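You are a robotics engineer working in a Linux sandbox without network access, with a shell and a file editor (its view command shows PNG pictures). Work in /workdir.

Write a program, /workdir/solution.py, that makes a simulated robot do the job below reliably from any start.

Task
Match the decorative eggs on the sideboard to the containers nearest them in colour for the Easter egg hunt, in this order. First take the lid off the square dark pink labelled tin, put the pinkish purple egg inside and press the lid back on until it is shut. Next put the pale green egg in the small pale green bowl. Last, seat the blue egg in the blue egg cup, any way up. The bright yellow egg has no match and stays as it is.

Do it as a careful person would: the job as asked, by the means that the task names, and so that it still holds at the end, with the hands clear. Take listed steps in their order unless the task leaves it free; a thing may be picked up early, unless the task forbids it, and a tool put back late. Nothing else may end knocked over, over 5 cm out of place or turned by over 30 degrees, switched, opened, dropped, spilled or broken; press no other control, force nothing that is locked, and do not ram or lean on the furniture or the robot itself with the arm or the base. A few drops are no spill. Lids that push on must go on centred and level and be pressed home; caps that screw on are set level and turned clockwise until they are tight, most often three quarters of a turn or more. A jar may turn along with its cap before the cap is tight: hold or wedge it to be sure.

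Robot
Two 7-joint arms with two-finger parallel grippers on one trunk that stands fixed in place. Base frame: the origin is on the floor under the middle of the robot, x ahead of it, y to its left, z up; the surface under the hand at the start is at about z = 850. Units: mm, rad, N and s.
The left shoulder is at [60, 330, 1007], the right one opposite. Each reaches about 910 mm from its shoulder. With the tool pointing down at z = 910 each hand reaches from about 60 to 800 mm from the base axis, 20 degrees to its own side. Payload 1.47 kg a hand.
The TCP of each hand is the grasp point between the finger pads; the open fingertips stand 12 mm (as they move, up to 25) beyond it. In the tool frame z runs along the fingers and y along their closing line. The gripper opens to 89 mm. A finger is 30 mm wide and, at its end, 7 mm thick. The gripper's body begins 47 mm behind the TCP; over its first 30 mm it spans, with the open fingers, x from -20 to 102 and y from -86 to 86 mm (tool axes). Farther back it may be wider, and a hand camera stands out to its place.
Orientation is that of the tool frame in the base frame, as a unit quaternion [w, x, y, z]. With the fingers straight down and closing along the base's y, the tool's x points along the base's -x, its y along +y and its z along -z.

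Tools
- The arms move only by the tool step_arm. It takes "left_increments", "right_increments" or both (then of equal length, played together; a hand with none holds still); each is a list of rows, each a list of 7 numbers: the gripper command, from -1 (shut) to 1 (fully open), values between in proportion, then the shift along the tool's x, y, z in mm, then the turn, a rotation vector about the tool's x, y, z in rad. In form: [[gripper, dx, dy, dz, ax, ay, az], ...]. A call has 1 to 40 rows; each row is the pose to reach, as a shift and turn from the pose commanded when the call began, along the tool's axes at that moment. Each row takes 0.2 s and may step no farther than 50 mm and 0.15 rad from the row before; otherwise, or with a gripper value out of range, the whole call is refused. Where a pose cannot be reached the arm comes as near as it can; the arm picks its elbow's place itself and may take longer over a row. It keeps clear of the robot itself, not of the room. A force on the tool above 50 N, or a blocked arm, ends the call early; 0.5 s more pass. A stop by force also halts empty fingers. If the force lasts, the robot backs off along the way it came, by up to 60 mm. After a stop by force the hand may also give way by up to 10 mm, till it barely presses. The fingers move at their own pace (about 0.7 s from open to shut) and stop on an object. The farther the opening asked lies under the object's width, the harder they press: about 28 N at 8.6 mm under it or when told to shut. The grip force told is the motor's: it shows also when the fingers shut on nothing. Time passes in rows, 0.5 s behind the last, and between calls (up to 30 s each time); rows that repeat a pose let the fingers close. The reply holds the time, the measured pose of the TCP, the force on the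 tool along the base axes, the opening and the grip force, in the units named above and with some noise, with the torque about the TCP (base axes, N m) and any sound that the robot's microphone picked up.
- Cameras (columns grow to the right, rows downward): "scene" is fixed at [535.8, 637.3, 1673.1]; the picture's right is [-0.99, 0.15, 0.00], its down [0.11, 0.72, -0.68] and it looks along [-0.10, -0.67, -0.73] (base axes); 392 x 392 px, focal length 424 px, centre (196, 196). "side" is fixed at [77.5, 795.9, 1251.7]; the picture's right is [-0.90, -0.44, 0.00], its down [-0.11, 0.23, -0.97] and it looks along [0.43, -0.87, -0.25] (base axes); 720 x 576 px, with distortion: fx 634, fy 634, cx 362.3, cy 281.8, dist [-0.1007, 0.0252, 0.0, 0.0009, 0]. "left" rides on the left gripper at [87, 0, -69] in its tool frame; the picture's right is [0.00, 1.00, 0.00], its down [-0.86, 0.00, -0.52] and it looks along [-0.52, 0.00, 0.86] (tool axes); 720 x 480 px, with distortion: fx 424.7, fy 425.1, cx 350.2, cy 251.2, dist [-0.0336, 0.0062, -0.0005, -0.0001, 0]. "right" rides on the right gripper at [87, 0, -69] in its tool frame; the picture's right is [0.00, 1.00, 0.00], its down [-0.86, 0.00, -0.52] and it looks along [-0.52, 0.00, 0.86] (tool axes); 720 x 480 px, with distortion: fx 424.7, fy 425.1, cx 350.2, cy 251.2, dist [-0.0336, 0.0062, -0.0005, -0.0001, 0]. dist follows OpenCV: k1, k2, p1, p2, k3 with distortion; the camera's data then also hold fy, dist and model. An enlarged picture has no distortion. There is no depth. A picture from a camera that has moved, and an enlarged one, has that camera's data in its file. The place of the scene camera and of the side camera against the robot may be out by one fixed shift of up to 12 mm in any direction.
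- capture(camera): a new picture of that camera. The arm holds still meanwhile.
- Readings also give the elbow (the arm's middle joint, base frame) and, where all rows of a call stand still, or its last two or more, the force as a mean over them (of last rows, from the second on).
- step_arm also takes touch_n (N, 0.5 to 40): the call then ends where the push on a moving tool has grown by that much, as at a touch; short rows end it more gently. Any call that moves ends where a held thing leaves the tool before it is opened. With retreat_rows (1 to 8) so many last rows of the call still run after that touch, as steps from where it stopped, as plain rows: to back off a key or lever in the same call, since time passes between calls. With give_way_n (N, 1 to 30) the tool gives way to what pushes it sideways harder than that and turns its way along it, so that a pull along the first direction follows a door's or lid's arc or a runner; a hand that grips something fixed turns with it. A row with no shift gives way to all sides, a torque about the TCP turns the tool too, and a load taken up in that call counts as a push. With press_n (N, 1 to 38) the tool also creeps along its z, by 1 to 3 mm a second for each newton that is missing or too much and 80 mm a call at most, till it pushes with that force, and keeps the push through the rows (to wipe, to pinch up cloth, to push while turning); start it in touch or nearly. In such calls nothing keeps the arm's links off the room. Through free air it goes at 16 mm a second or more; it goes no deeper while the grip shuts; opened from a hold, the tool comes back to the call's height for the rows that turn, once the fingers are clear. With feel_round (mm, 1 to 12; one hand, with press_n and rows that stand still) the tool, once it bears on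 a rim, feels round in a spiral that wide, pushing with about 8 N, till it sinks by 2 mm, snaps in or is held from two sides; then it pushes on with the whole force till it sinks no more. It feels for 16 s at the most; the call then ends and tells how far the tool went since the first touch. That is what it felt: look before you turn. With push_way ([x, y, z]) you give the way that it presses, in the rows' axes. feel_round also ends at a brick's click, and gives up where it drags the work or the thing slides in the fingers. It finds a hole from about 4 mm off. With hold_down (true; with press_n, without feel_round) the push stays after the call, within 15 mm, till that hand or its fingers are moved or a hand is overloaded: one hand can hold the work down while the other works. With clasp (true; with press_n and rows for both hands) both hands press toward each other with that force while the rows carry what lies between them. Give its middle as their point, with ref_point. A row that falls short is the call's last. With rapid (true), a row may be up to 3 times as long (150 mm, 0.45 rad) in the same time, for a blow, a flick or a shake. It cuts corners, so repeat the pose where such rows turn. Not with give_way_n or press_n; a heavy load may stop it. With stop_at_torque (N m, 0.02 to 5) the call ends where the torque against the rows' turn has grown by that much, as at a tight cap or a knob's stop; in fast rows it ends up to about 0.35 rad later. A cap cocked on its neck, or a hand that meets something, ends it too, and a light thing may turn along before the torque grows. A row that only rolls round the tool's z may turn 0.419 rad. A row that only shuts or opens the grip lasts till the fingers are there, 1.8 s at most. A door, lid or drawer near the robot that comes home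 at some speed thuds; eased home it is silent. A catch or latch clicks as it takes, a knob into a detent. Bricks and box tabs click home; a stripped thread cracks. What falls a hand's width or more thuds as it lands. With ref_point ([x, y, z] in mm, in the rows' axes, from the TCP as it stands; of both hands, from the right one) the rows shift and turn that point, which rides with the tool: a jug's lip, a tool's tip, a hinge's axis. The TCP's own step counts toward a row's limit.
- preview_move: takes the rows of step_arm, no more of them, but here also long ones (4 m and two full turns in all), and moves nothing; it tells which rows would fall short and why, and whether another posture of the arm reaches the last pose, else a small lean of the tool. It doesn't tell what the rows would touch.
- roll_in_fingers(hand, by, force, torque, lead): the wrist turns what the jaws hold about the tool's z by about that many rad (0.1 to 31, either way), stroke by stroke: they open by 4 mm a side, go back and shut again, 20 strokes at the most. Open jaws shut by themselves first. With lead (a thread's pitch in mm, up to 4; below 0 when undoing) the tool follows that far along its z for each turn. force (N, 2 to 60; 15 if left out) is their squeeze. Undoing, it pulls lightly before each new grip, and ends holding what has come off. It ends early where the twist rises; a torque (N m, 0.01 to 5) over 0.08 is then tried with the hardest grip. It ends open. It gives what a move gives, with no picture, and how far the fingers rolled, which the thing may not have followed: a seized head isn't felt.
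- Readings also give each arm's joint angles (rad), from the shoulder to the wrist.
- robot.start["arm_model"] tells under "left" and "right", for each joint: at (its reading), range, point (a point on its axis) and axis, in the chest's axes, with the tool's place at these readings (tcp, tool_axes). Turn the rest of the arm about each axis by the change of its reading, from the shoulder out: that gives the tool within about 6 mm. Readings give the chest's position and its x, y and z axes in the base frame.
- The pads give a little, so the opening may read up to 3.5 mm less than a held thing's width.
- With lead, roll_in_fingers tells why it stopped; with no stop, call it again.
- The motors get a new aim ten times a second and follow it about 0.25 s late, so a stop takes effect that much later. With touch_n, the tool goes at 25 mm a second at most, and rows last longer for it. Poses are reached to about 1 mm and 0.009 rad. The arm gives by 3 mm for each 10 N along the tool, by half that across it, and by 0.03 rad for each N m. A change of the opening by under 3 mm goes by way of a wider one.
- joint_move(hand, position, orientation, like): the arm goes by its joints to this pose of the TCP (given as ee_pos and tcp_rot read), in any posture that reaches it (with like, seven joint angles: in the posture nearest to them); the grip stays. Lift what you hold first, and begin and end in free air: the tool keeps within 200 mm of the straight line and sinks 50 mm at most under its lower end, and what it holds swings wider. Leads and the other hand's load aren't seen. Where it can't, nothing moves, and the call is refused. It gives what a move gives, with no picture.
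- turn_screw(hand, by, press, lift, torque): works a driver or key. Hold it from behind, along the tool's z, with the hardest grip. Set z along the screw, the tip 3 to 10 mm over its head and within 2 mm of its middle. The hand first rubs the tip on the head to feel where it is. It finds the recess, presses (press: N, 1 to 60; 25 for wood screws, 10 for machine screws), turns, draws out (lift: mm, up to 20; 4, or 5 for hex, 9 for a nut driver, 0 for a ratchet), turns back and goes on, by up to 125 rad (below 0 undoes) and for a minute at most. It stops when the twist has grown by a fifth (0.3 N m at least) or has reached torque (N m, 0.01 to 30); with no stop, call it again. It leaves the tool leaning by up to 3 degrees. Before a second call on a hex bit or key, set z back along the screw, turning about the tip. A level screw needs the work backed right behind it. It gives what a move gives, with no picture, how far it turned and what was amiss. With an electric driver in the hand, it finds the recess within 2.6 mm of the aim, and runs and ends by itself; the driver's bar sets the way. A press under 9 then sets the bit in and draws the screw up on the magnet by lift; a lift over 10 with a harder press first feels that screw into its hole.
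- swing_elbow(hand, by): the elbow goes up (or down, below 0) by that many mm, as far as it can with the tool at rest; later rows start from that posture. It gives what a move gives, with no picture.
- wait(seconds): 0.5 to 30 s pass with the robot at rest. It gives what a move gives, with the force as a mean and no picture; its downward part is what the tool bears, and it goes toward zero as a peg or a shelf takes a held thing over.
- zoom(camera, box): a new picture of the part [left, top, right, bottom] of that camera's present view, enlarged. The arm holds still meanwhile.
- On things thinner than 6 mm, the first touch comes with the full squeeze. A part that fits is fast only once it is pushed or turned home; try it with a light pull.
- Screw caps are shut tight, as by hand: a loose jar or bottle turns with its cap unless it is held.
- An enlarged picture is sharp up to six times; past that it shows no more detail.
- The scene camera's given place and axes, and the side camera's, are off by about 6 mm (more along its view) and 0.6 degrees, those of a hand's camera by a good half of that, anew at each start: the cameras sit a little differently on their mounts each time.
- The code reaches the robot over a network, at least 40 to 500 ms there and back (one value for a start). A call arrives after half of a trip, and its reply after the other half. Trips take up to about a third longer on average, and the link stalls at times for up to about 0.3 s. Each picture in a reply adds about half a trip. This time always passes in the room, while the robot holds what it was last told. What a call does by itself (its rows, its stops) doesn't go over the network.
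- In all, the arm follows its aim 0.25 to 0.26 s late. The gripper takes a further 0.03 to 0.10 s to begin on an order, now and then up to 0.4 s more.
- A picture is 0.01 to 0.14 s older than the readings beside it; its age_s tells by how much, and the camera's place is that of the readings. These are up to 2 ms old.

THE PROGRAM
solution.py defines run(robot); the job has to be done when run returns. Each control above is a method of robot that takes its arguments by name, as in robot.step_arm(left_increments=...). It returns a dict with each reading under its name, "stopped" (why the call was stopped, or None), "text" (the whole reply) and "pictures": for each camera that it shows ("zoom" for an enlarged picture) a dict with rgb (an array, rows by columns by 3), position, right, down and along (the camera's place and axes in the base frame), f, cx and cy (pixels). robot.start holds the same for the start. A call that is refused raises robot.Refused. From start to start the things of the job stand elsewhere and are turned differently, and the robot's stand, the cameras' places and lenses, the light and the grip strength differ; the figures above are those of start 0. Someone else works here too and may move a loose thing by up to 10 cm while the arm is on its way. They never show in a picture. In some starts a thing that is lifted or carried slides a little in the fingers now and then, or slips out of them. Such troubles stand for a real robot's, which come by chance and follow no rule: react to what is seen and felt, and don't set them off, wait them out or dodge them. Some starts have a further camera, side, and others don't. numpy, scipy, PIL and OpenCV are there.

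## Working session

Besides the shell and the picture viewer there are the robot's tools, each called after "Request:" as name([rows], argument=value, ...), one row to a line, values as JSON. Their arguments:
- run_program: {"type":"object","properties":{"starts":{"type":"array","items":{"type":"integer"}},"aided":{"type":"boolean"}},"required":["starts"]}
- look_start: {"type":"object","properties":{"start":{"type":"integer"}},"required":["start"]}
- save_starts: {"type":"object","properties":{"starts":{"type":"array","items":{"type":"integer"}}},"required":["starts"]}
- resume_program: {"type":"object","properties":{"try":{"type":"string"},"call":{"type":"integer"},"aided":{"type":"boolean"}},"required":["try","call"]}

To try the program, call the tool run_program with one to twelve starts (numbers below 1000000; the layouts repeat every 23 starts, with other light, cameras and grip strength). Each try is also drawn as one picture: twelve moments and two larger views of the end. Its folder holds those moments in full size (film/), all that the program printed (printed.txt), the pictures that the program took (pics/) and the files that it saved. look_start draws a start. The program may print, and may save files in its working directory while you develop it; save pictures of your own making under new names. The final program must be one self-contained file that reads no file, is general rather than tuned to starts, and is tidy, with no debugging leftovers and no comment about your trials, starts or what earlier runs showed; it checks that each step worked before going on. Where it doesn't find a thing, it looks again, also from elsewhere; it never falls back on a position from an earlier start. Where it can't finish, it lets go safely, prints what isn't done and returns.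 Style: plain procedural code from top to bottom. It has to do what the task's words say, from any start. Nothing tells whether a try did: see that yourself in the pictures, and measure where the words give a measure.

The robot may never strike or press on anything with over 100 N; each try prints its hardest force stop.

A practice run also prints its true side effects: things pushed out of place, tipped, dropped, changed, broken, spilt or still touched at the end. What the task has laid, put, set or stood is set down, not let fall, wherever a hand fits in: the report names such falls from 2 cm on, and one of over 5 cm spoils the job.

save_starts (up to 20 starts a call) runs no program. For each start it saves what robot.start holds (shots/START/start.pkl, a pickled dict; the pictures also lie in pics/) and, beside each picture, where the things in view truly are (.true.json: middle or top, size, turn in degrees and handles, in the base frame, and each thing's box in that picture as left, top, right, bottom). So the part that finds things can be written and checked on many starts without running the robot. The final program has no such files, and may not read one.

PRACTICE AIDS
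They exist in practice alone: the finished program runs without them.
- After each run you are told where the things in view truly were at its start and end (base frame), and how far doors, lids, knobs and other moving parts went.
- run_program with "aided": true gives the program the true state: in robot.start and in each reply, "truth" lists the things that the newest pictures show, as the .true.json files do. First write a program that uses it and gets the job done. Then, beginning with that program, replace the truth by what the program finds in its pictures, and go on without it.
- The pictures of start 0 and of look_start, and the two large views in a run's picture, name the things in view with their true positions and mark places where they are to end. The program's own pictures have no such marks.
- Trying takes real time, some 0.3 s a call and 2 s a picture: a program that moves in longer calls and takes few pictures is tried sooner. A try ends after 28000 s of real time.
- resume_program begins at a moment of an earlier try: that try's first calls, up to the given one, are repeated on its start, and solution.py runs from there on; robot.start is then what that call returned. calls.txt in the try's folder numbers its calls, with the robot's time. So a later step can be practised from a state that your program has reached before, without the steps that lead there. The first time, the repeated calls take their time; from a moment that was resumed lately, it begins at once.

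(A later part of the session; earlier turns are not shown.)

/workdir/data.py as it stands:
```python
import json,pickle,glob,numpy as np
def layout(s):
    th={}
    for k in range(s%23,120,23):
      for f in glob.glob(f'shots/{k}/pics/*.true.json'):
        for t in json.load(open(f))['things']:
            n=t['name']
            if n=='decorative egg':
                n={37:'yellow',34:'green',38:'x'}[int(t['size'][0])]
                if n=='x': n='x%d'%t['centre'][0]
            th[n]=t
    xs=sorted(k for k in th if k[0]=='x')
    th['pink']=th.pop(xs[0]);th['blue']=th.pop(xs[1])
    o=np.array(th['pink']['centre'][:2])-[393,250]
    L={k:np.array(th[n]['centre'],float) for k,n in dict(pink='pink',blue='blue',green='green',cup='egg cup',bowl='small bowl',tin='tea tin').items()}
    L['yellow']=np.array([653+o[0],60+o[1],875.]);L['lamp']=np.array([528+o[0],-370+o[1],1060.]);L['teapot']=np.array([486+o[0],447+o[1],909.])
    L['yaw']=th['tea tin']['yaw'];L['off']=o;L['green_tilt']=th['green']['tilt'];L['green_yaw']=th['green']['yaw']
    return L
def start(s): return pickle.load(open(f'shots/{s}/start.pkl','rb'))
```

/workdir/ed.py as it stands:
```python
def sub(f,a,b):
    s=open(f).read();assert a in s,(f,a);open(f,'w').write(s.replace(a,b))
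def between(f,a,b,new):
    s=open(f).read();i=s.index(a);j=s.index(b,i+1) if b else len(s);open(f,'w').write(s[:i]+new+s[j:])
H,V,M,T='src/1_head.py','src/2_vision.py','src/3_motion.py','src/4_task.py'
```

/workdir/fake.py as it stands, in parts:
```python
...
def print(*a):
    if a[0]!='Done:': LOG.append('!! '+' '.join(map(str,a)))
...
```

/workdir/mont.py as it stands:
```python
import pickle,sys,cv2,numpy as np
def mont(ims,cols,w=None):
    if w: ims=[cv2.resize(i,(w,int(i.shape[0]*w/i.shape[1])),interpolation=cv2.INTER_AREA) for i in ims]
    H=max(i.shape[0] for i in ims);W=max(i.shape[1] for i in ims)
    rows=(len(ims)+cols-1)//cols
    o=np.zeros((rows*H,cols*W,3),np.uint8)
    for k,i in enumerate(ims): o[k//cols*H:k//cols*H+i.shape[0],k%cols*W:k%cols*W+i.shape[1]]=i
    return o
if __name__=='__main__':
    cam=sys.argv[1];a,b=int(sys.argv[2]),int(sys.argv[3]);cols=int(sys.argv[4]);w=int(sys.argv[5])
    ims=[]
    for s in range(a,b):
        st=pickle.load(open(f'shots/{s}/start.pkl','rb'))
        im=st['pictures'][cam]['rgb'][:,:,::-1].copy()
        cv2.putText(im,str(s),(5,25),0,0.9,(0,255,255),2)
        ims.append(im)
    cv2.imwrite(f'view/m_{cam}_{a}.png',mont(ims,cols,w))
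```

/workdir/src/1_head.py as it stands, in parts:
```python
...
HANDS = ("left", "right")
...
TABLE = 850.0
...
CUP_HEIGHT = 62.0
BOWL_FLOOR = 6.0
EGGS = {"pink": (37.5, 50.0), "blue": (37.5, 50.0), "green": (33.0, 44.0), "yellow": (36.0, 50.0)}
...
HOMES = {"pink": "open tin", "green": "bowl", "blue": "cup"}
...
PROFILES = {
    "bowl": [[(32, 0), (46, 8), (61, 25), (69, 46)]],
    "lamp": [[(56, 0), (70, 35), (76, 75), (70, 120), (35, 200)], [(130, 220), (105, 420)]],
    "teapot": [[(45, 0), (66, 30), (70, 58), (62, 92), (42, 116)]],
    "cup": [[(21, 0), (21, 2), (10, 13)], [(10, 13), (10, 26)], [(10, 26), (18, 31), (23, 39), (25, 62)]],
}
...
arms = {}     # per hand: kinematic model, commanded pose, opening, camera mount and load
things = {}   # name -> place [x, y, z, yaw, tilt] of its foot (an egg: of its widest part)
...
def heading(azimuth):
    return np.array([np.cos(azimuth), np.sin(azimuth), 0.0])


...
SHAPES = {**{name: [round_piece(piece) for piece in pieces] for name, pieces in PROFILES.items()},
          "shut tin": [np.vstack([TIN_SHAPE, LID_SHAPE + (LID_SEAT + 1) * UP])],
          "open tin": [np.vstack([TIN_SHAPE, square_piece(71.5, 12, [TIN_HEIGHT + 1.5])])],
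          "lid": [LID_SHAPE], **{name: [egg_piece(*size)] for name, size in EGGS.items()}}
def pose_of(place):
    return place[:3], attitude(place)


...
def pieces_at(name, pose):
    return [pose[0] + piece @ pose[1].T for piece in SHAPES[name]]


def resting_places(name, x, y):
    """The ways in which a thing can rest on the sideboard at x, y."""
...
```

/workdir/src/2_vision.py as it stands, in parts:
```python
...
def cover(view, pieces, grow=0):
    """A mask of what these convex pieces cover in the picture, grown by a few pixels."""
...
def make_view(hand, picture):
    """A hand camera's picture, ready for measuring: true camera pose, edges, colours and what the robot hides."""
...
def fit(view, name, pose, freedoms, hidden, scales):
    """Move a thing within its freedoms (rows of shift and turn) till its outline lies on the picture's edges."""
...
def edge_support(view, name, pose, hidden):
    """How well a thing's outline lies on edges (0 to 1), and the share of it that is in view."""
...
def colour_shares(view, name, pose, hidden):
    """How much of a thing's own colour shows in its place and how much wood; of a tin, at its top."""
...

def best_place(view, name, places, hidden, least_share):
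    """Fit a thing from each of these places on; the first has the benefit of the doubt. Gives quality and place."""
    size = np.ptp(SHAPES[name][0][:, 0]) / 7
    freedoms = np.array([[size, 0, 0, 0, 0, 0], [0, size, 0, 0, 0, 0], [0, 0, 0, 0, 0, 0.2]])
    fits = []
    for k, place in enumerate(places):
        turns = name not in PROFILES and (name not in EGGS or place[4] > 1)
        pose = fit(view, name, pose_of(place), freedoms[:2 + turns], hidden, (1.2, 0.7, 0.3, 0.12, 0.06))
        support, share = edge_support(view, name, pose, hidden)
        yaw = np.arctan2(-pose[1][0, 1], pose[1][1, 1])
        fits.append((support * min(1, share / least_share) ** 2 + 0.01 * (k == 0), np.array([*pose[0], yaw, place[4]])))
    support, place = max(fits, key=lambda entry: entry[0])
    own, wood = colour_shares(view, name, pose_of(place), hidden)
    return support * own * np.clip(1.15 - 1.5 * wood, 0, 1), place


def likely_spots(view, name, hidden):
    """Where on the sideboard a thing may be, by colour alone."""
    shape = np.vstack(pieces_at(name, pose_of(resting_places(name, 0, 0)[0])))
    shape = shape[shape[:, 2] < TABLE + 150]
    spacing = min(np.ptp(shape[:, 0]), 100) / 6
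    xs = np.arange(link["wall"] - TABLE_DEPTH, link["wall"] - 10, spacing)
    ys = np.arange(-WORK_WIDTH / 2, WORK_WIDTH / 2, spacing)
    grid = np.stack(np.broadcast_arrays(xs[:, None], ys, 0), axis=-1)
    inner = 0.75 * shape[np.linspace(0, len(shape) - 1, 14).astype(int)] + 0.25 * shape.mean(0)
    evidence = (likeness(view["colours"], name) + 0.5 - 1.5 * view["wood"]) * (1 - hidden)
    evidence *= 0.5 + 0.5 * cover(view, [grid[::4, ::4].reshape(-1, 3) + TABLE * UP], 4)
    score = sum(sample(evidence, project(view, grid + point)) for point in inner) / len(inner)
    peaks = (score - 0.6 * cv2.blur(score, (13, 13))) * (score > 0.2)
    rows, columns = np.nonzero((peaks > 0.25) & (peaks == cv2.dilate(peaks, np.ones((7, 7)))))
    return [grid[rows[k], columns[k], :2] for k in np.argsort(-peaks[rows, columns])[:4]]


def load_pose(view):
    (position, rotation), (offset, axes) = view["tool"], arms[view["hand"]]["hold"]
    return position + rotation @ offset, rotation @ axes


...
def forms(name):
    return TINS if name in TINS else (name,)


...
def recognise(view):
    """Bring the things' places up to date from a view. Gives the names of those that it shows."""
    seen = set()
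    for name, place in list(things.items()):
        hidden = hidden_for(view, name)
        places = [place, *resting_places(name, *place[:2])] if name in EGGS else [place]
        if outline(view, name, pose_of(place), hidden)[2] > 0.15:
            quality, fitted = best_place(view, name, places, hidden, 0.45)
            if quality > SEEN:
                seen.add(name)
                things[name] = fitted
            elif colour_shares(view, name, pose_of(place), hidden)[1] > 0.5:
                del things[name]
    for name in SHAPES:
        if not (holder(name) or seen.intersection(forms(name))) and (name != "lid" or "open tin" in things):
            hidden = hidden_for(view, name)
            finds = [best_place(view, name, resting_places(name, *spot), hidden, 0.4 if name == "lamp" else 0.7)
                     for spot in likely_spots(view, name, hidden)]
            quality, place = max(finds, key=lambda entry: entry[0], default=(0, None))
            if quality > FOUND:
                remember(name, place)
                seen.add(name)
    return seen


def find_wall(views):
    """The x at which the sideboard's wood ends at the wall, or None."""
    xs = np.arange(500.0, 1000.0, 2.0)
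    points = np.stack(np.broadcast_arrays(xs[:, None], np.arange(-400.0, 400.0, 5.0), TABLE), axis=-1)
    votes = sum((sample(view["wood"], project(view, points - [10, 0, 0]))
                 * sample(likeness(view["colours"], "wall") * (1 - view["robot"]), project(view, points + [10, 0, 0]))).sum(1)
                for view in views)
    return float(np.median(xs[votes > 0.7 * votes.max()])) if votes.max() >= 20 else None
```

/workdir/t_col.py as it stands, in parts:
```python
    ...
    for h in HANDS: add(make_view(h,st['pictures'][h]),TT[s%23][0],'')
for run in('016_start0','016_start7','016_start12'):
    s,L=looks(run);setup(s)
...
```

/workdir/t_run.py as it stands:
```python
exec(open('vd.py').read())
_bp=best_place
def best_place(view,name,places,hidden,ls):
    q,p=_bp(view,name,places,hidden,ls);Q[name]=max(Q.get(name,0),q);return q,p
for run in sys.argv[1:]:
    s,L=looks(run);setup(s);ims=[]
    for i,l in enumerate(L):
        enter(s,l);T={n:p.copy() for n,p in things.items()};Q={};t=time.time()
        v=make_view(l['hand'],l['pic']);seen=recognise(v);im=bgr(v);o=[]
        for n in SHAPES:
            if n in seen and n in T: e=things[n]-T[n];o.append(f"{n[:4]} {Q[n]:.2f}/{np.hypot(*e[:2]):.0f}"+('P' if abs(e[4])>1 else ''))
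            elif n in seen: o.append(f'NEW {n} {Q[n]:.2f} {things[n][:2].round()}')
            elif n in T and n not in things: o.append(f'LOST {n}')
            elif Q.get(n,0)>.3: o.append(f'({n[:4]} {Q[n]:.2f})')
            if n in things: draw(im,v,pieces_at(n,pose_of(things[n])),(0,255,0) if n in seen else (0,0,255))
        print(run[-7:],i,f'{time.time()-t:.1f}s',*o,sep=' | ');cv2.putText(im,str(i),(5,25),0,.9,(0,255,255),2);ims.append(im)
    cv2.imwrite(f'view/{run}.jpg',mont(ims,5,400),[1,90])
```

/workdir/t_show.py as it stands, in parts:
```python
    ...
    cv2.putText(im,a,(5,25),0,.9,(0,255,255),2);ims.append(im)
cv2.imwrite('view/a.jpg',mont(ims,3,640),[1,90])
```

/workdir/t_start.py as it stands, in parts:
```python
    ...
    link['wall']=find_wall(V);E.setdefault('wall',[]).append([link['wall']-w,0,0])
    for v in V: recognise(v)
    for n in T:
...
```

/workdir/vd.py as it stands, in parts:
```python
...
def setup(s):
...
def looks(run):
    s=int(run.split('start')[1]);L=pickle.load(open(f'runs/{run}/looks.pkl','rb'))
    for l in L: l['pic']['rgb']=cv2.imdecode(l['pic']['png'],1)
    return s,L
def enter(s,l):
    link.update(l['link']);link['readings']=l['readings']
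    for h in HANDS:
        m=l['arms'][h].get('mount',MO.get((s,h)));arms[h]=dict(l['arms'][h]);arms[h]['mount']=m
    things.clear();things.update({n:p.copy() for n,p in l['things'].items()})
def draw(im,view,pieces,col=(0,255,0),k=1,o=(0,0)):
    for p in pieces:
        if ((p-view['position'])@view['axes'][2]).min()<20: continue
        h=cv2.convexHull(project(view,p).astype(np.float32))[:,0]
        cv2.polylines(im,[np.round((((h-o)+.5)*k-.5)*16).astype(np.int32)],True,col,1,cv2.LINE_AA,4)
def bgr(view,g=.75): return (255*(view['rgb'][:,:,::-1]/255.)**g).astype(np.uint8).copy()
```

```bash
cd /workdir && python3 - <<'E'
from ed import *
sub(V,'''                     for spot in likely_spots(view, name, hidden)]
''','''                     for spot in likely_spots(view, name, hidden)
                     if all(np.linalg.norm(spot - things[form][:2]) < 140 for form in forms(name) if form in things)]
''')
between(V,'def best_place','def likely_spots','''def best_place(view, name, places, hidden, least_share):
    """Fit a thing from each of these places on; the first has the benefit of the doubt. Gives support and place."""
    size = np.ptp(SHAPES[name][0][:, 0]) / 7
    freedoms = np.array([[size, 0, 0, 0, 0, 0], [0, size, 0, 0, 0, 0], [0, 0, 0, 0, 0, 0.2]])
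    fits = []
    for k, place in enumerate(places):
        turns = name not in PROFILES and (name not in EGGS or place[4] > 1)
        pose = fit(view, name, pose_of(place), freedoms[:2 + turns], hidden, (1.2, 0.7, 0.3, 0.12, 0.06))
        support, share = edge_support(view, name, pose, hidden)
        yaw = np.arctan2(-pose[1][0, 1], pose[1][1, 1])
        fits.append((support * min(1, share / least_share) ** 2 + 0.01 * (k == 0), np.array([*pose[0], yaw, place[4]])))
    return max(fits, key=lambda entry: entry[0])


def match(view, name, places, hidden, least_share):
    """The place near these at which a thing matches the picture best, in outline and colour; and how well."""
    support, place = best_place(view, name, places, hidden, least_share)
    own, wood = colour_shares(view, name, pose_of(place), hidden)
    return support * own * np.clip(1.15 - 1.5 * wood, 0, 1), place


''')
sub(V,'quality, fitted = best_place(','quality, fitted = match(')
sub(V,'finds = [best_place(','finds = [match(')
sub(V,'def find_wall','''def egg_inside(view, name):
    """How well the outline of an egg shows in its container."""
    home = things[HOMES[name]]
    body = pieces_at(HOMES[name], pose_of(home))[-1]
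    mouth, hidden = body[body[:, 2] > body[:, 2].max() - 1], view["robot"]
    if HOMES[name] == "cup":
        places = [np.array([*home[:2], TABLE + CUP_HEIGHT - 6, 0, tilt]) for tilt in (0, np.pi)]
    else:
        hidden = hidden | cv2.dilate(1 - cover(view, [mouth]), np.ones((9, 9), np.uint8))
        spots = [home[:2]] + [home[:2] + 18 * heading(home[3] + k * np.pi / 3)[:2] for k in range(6)]
        places = [place + [0, 0, BOWL_FLOOR, 0, 0] for spot in spots for place in resting_places(name, *spot)[:5]]
    return best_place(view, name, places, hidden, 0.45)


def refit_load(view):
    """Follow a load that has slid or turned in the fingers."""
    hand, (position, rotation) = view["hand"], view["tool"]
    name, pose, hidden = arms[hand]["load"], load_pose(view), view["robot"] * (arms[hand]["load"] == "lid")
    spreads = [4, 3, 0.2] + ([1, 0.15, 0.15] if name in EGGS else [])
    ways = np.kron(np.eye(2), rotation.T)[[0, 2, 4, 1, 3, 5]]
    fitted = fit(view, name, pose, ways[:len(spreads)] * np.c_[spreads], hidden, (1, 0.6, 0.3, 0.15, 0.08))
    return edge_support(view, name, pose, hidden), edge_support(view, name, fitted, hidden), fitted


def find_wall''')
E
sed -i 's/_bp=best_place/_bp=match/;s/^def best_place/def match/' t_run.py t_start.py; sed -i 's/for v in V: recognise/for v in V[::-1]: recognise/' t_start.py
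python3 - <<'E'
exec(open('vd.py').read())
ims=[]
for run in('016_start0','016_start7','016_start12'):
    s,L=looks(run);setup(s)
    for i,l in enumerate(L):
        enter(s,l);v=make_view(l['hand'],l['pic']);a=arms[l['hand']];im=bgr(v);use=0
        if a['load']:
            p=load_pose(v);s0,s1,f=refit_load(v);R=v['tool'][1];use=i in(9,18)
            print(run,i,a['load'],np.array([s0[0],s1[0],s1[1]]),R.T@(f[0]-p[0]),np.degrees(R.T@Rotation.from_matrix(f[1]@p[1].T).as_rotvec()).round(1),R.T@(f[0]-v['tool'][0]))
            draw(im,v,pieces_at(a['load'],f))
        n={6:'pink',7:'pink',14:'green',15:'green',19:'blue',16:'blue'}.get(i)
        if n:
            recognise(v);t=time.time()
            if a['load']: v['robot']|=cover(v,pieces_at(a['load'],load_pose(v)),4)
            q,p=egg_inside(v,n);m=cover(v,pieces_at(n,pose_of(p)))>0
            print('   inside',run,i,n,round(q,2),p[:3]-things[HOMES[n]][:3],np.median(v['colours'][m],0),time.time()-t);draw(im,v,pieces_at(n,pose_of(p)),(0,255,255));use=1
        if use: cv2.putText(im,str(i),(5,25),0,.9,(0,255,255),2);ims.append(im)
cv2.imwrite('view/a.jpg',mont(ims,5,400),[1,90])
E
```

```text
016_start0 5 pink [0.87 0.91 1.01] [ 1.95  0.38 -0.93] [1.6 1.2 0.2] [ 1.75  0.08 16.57]
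016_start0 6 pink [0.75 0.79 1.02] [ 0.87  0.36 -0.53] [-1.2 -6.1 -0.6] [ 0.67  0.06 16.97]
   inside 016_start0 6 pink 0.3 [ 2.72  2.62 24.75] [0.17 0.25] 0.1755819320678711
   inside 016_start0 7 pink 0.69 [-1.56  6.16 24.75] [0.49 0.13] 0.18985295295715332
016_start0 9 lid [0.81 0.89 1.05] [ 1.7   0.   -0.52] [ 0.  1. -0.] [ 1.61 -0.51 17.18]
016_start0 10 lid [0.75 0.81 1.04] [ 1.26 -0.   -0.15] [-0.   1.4  0. ] [ 1.17 -0.51 17.55]
016_start0 13 green [0.77 0.85 1.  ] [ 1.68  0.5  -0.2 ] [-0.   1.8  0.9] [ 1.24  0.01 13.94]
016_start0 14 green [0.65 0.79 1.  ] [ 2.22  0.32 -2.04] [1.4 2.7 0.9] [ 1.78 -0.17 12.1 ]
   inside 016_start0 14 green 0.16 [11.62  1.86 22.5 ] [-0.09  0.22] 0.21540284156799316
   inside 016_start0 15 green 0.56 [ 14.77 -21.7   22.5 ] [-0.08  0.33] 0.2391214370727539
   inside 016_start0 16 blue 0.01 [ 0.  0. 56.] [nan nan] 0.0028460025787353516
016_start0 17 blue [0.79 0.83 1.  ] [ 1.63  0.14 -1.35] [-1.2 -5.5  0.2] [ 2.56  0.06 12.89]
016_start0 18 blue [0.65 0.69 1.  ] [ 1.71  0.18 -1.47] [ 2.4 -6.4 -1.3] [ 2.64  0.1  12.78]
   inside 016_start0 19 blue 0.67 [-2.22 -2.69 56.  ] [ 0.03 -0.02] 0.014345645904541016
016_start7 5 pink [0.87 0.9  1.  ] [ 1.2   0.25 -0.33] [ 2.  -3.8 -0. ] [ 0.55  0.05 17.17]
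016_start7 6 pink [0.78 0.81 1.  ] [ 1.48  0.24 -1.82] [ 0.9 -3.4  0. ] [ 0.83  0.05 15.68]
   inside 016_start7 6 pink 0.34 [ 2.5   3.85 24.75] [0.19 0.26] 0.17086577415466309
   inside 016_start7 7 pink 0.77 [18.36 -4.3  24.75] [0.42 0.12] 0.15573358535766602
016_start7 9 lid [0.67 0.72 1.1 ] [ 0.9   0.   -0.39] [-0. -0.  0.] [ 1.44 -0.12 16.11]
016_start7 10 lid [0.67 0.7  1.1 ] [ 0.2  -0.    0.67] [ 0.  -1.4  0. ] [ 0.74 -0.12 17.17]
016_start7 13 green [0.82 0.86 1.  ] [ 1.57 -0.06 -0.5 ] [0.6 1.5 0.2] [ 1.71 -0.07 12.17]
016_start7 14 green [0.65 0.68 1.  ] [ 1.83 -0.06 -0.76] [0.9 0.6 0.7] [ 1.97 -0.06 11.9 ]
   inside 016_start7 14 green 0.27 [12.71 -1.2  22.5 ] [-0.08  0.22] 0.1465775966644287
   inside 016_start7 15 green 0.68 [-24.97 -13.92  22.5 ] [-0.09  0.33] 0.22614049911499023
   inside 016_start7 16 blue 0.52 [  3.78 -10.18  56.  ] [ 0.08 -0.67] 0.016460657119750977
016_start7 17 blue [0.71 0.77 1.  ] [ 2.17 -0.15 -1.  ] [-2.  -4.2 -0. ] [ 2.71  0.23 12.88]
016_start12 5 pink [0.88 0.91 1.  ] [ 1.5   0.4  -0.52] [ 1.1 -2.7 -0. ] [ 0.77  0.07 16.88]
016_start12 6 pink [0.82 0.84 1.  ] [ 1.51  0.39 -0.43] [-0.1 -2.9  0.6] [ 0.79  0.06 16.96]
   inside 016_start12 6 pink 0.37 [ 0.16  3.93 24.75] [0.16 0.18] 0.16581344604492188
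   inside 016_start12 7 pink 0.79 [18.1  -4.4  24.75] [0.43 0.14] 0.14936280250549316
016_start12 9 lid [0.81 0.8  1.03] [-0.35  0.    0.39] [ 0.  -0.2 -0. ] [-1.22 -0.78 17.39]
016_start12 10 lid [0.71 0.72 1.02] [ 1.55  0.   -2.01] [0.  3.6 0. ] [ 0.69 -0.78 15.  ]
016_start12 13 green [0.75 0.8  1.  ] [ 1.68 -0.45  0.06] [ 1.5  4.5 -1.2] [ 0.69 -0.13 12.95]
016_start12 14 green [0.69 0.73 1.  ] [ 1.5  -0.41  0.13] [ 0.9  4.7 -0.2] [ 0.51 -0.09 13.02]
   inside 016_start12 14 green 0.16 [ 1.11  3.79 22.5 ] [-0.08  0.24] 0.1927502155303955
   inside 016_start12 15 green 0.52 [ -8.33 -24.37  22.5 ] [-0.08  0.35] 0.22907066345214844
   inside 016_start12 16 blue 0.57 [ 1.35  9.8  56.  ] [0.15 0.  ] 0.012881755828857422
016_start12 17 blue [0.85 0.86 1.  ] [-0.05  0.07 -0.4 ] [-1.3  0.5  1.2] [-1.25 -0.07 12.23]
016_start12 18 blue [0.69 0.69 1.  ] [ 0.36  0.12 -0.63] [-0.4  1.7  0.6] [-0.84 -0.02 12.01]
   inside 016_start12 19 blue 0.79 [ 2.19 -0.18 56.  ] [ 0.06 -0.09] 0.013296127319335938
numpy/_core/fromnumeric.py:3860: RuntimeWarning: Mean of empty slice.
  return _methods._mean(a, axis=axis, dtype=dtype,
numpy/_core/_methods.py:136: RuntimeWarning: invalid value encountered in divide
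  ret = um.true_divide(
```

View /workdir/view/a.jpg

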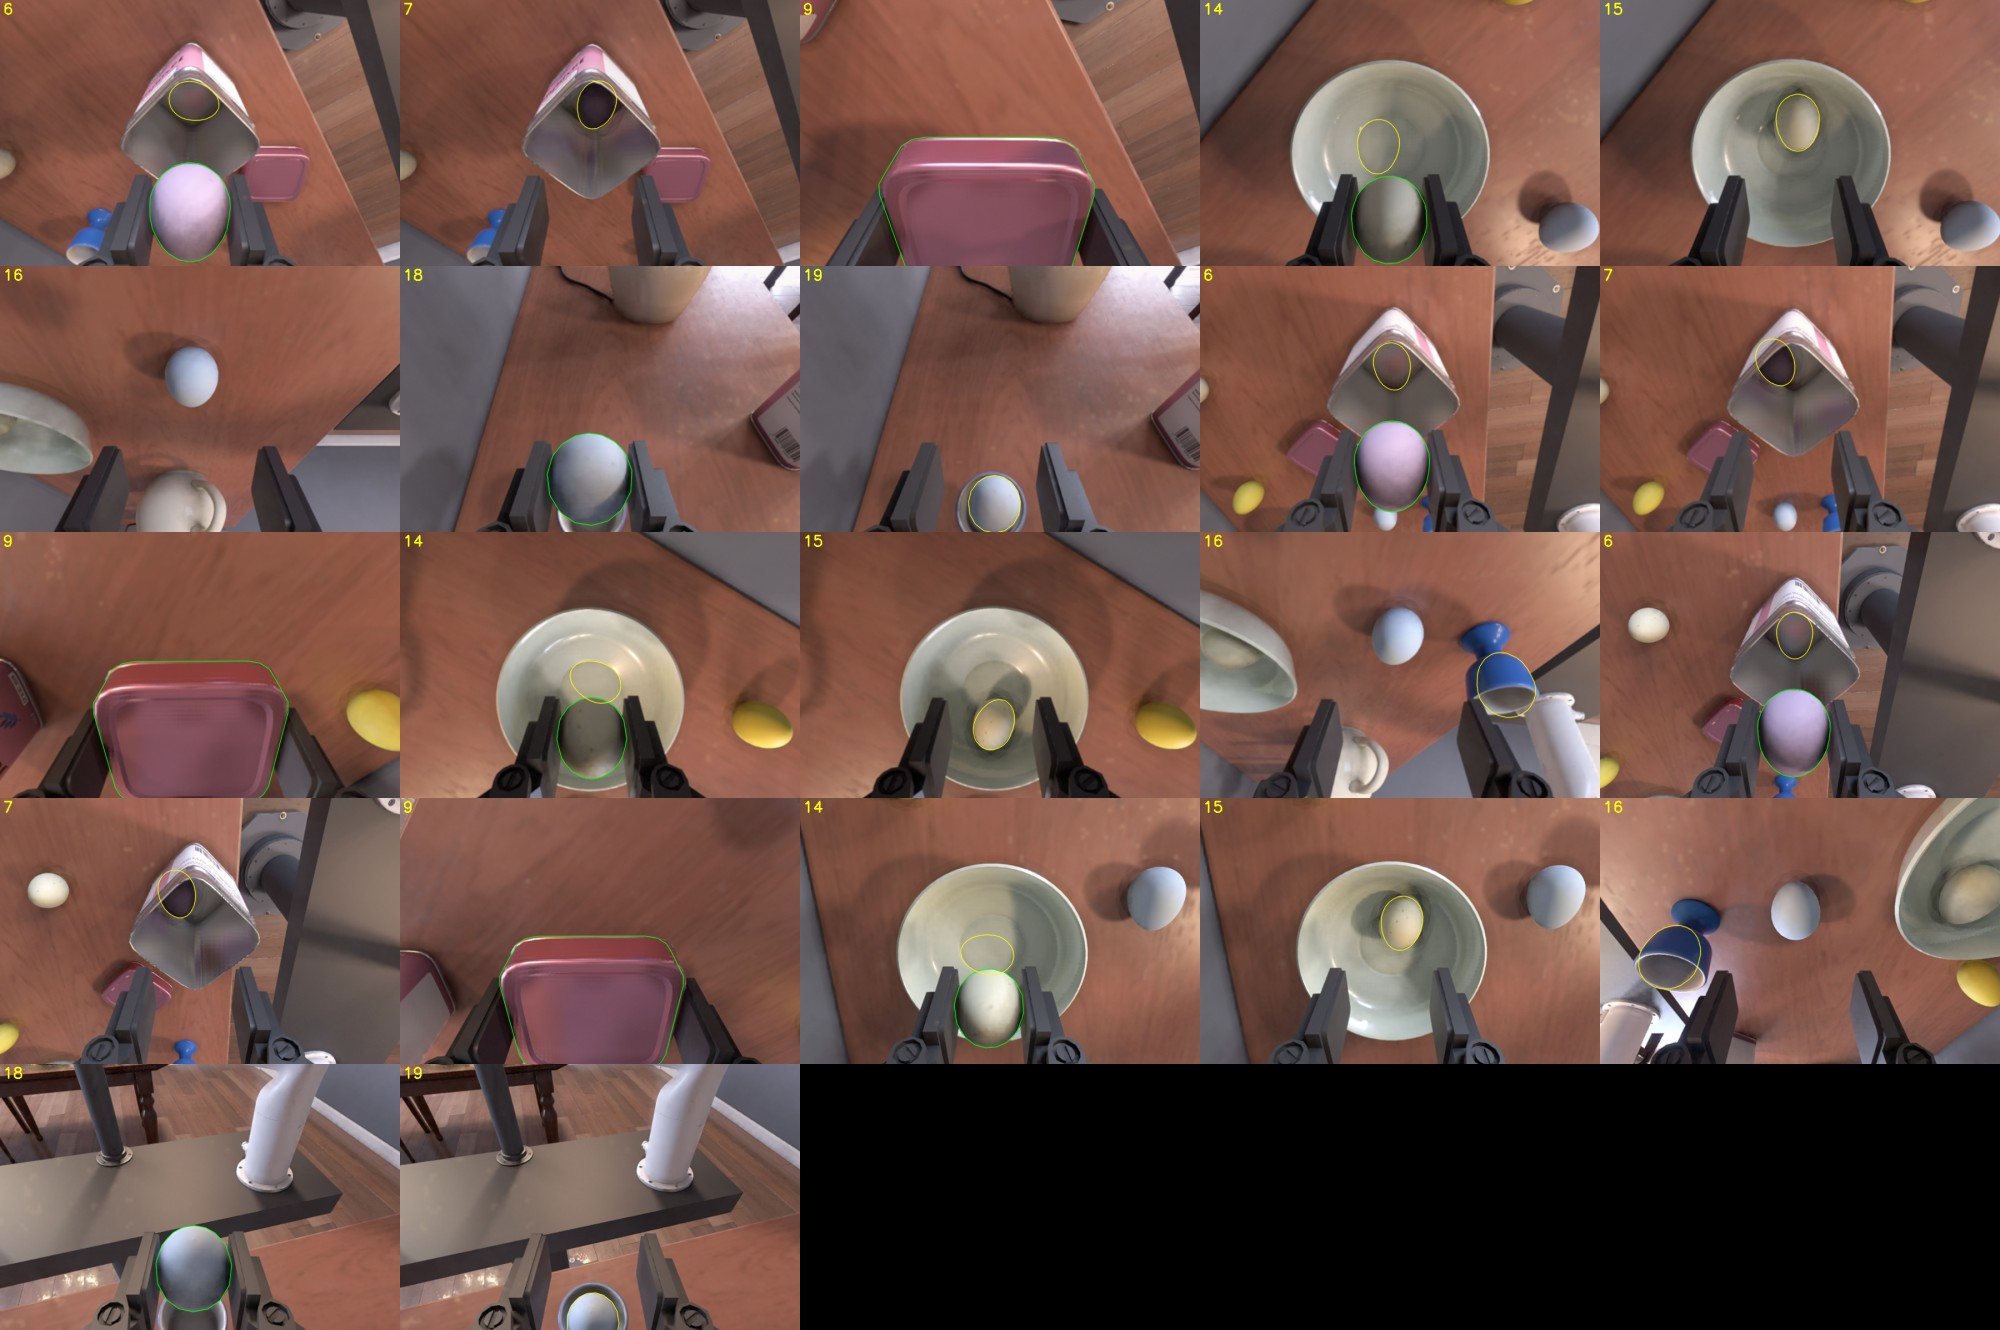

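```bash
cd /workdir && tail -14 runs/016_start7/log.txt | cut -c1-220; tail -6 runs/016_start7/calls.txt | cut -c1-600; cat runs/016_start7/printed.txt; grep -n burden runs/016_*/log.txt; python3 - <<'E'
exec(open('vd.py').read())
for run in('016_start0','016_start12'):
    s,L=looks(run)
    for h in HANDS:
        o=[]
        for l in L:
            if l['hand']==h:
                r,g,b=cv2.split(np.log(cv2.GaussianBlur(l['pic']['rgb'].astype(np.float32),(0,0),1)+4));t=r+.8*b-1.8*g;w=r-b;m=(t>.18)&(w>.6)&(b<g-.12)&(g>3.2)
                o.append('%.2f/%.2f'%(np.median(t[m]),np.median(w[m])))
        print(run,h,*o)
E
```

```text
 184.3 travel r [ 229.6 -230.  1269.9] e [-0.4  0.  -0.1] F [ 0.2  0.2 -0.1] w 44.0
 190.3 set_fingers l [ 230.4  230.1 1269.8] e [ 0.4  0.1 -0.2] F [ 0.4  0.4 -0.1] w 61.8
 192.2 travel l [ 409.   112.1 1170.9] e [ 0.7 -0.3 -0.6] F [-0.8 -0.1  0.6] w 61.8
 194.1 travel l [520.   20.2 961.3] e [ 0.1 -0.5 -0.2] F [ 0.1 -0.4  0.3] w 61.8
 194.1 capture 16 left
 194.1   truth [('tin', [457.0, -215.0, 906.0], 126.0, 0), ('egg', [474.0, -213.0, 872.0], 54.0, 102), ('egg', [631.0, 84.0, 873.0], -83.0, 87), ('egg', [513.0, 50.0, 868.0], -180.0, 87), ('cup', [432.0, 49.0, 881.0], 15
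 195.9 glide l [517.3  31.7 921.4] e [0.1 0.8 0. ] F [-0.4 -0.5 -0.4] w 61.8
 198.4 glide l [514.8  41.4 880.9] e [ 0.4  0.3 -0.3] F [ 0.2  0.5 -0.3] w 61.8
 200.1 set_fingers l [514.8  41.4 880.8] e [ 0.4  0.3 -0.4] F [-0.7 -0.9  0.5] w 38.3
 202.1 glide l [519.7  21.5 961.5] e [-0.2  0.8 -0. ] F [-0.3  0.1  0.3] w 38.3
 202.1 capture 17 left
 202.1   truth [('tin', [457.0, -215.0, 906.0], 126.0, 0), ('egg', [474.0, -213.0, 872.0], 54.0, 102), ('egg', [631.0, 84.0, 873.0], -83.0, 87), ('egg', [518.0, 30.0, 949.0], -180.0, 87), ('cup', [432.0, 49.0, 881.0], 15
 204.2 travel l [522.2  23.  957.1] e [-0.1 -0.7  0.5] F [ 0.9  0.2 -0.2] w 38.3
 205.6 travel l [507.8  54.3 953.1] e [ 0.4  0.5 -0.1] F [-0.6  0.8  0. ] w 38.3
107 198.4 s step_arm
108 200.1 s step_arm
109 202.1 s step_arm
110 202.3 s capture
111 204.2 s joint_move
112 205.6 s joint_move
Done: take the lid off the tin
Done: put the pink egg in the tin
Done: press the lid back on
Done: put the green egg in the bowl
Trying to seat the blue egg in the egg cup: it found no way there; nothing moved
Not done: seat the blue egg in the egg cup
cpu 21
runs/016_start0/log.txt:82: 133.3 burden l [ 395.2 -119.4  967.9] e [-0.1  0.5 -1.5] F [ 0.8  0.5 -2.6] w 81.4
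runs/016_start12/log.txt:91: 147.2 burden r [ 345.  -211.9  967.9] e [ 0.1  0.  -0.8] F [ 0.2 -0.4 -2.1] w 81.9
runs/016_start7/log.txt:85: 135.3 burden r [ 456.1 -215.2  967. ] e [-0.6 -0.5 -0.2] F [-0.1  0.3 -3.5] w 81.6
016_start0 left 0.40/0.83 0.40/0.83 0.40/0.83 0.40/0.84 0.40/0.86 0.40/0.88 0.40/0.88 0.40/0.83 0.39/0.82 0.38/0.79 0.38/0.79 0.37/0.77 0.37/0.77 0.39/0.83 0.39/0.84 0.38/0.72 0.38/0.73
016_start0 right 0.37/0.80 0.38/0.84 0.39/0.83
016_start12 left 0.36/0.81 0.35/0.78 0.34/0.77 0.34/0.77 0.34/0.77
016_start12 right 0.39/0.74 0.40/0.78 0.38/0.74 0.39/0.79 0.38/0.79 0.39/0.79 0.39/0.79 0.39/0.74 0.40/0.75 0.40/0.74 0.40/0.75 0.37/0.73 0.38/0.76 0.37/0.80 0.36/0.76
```

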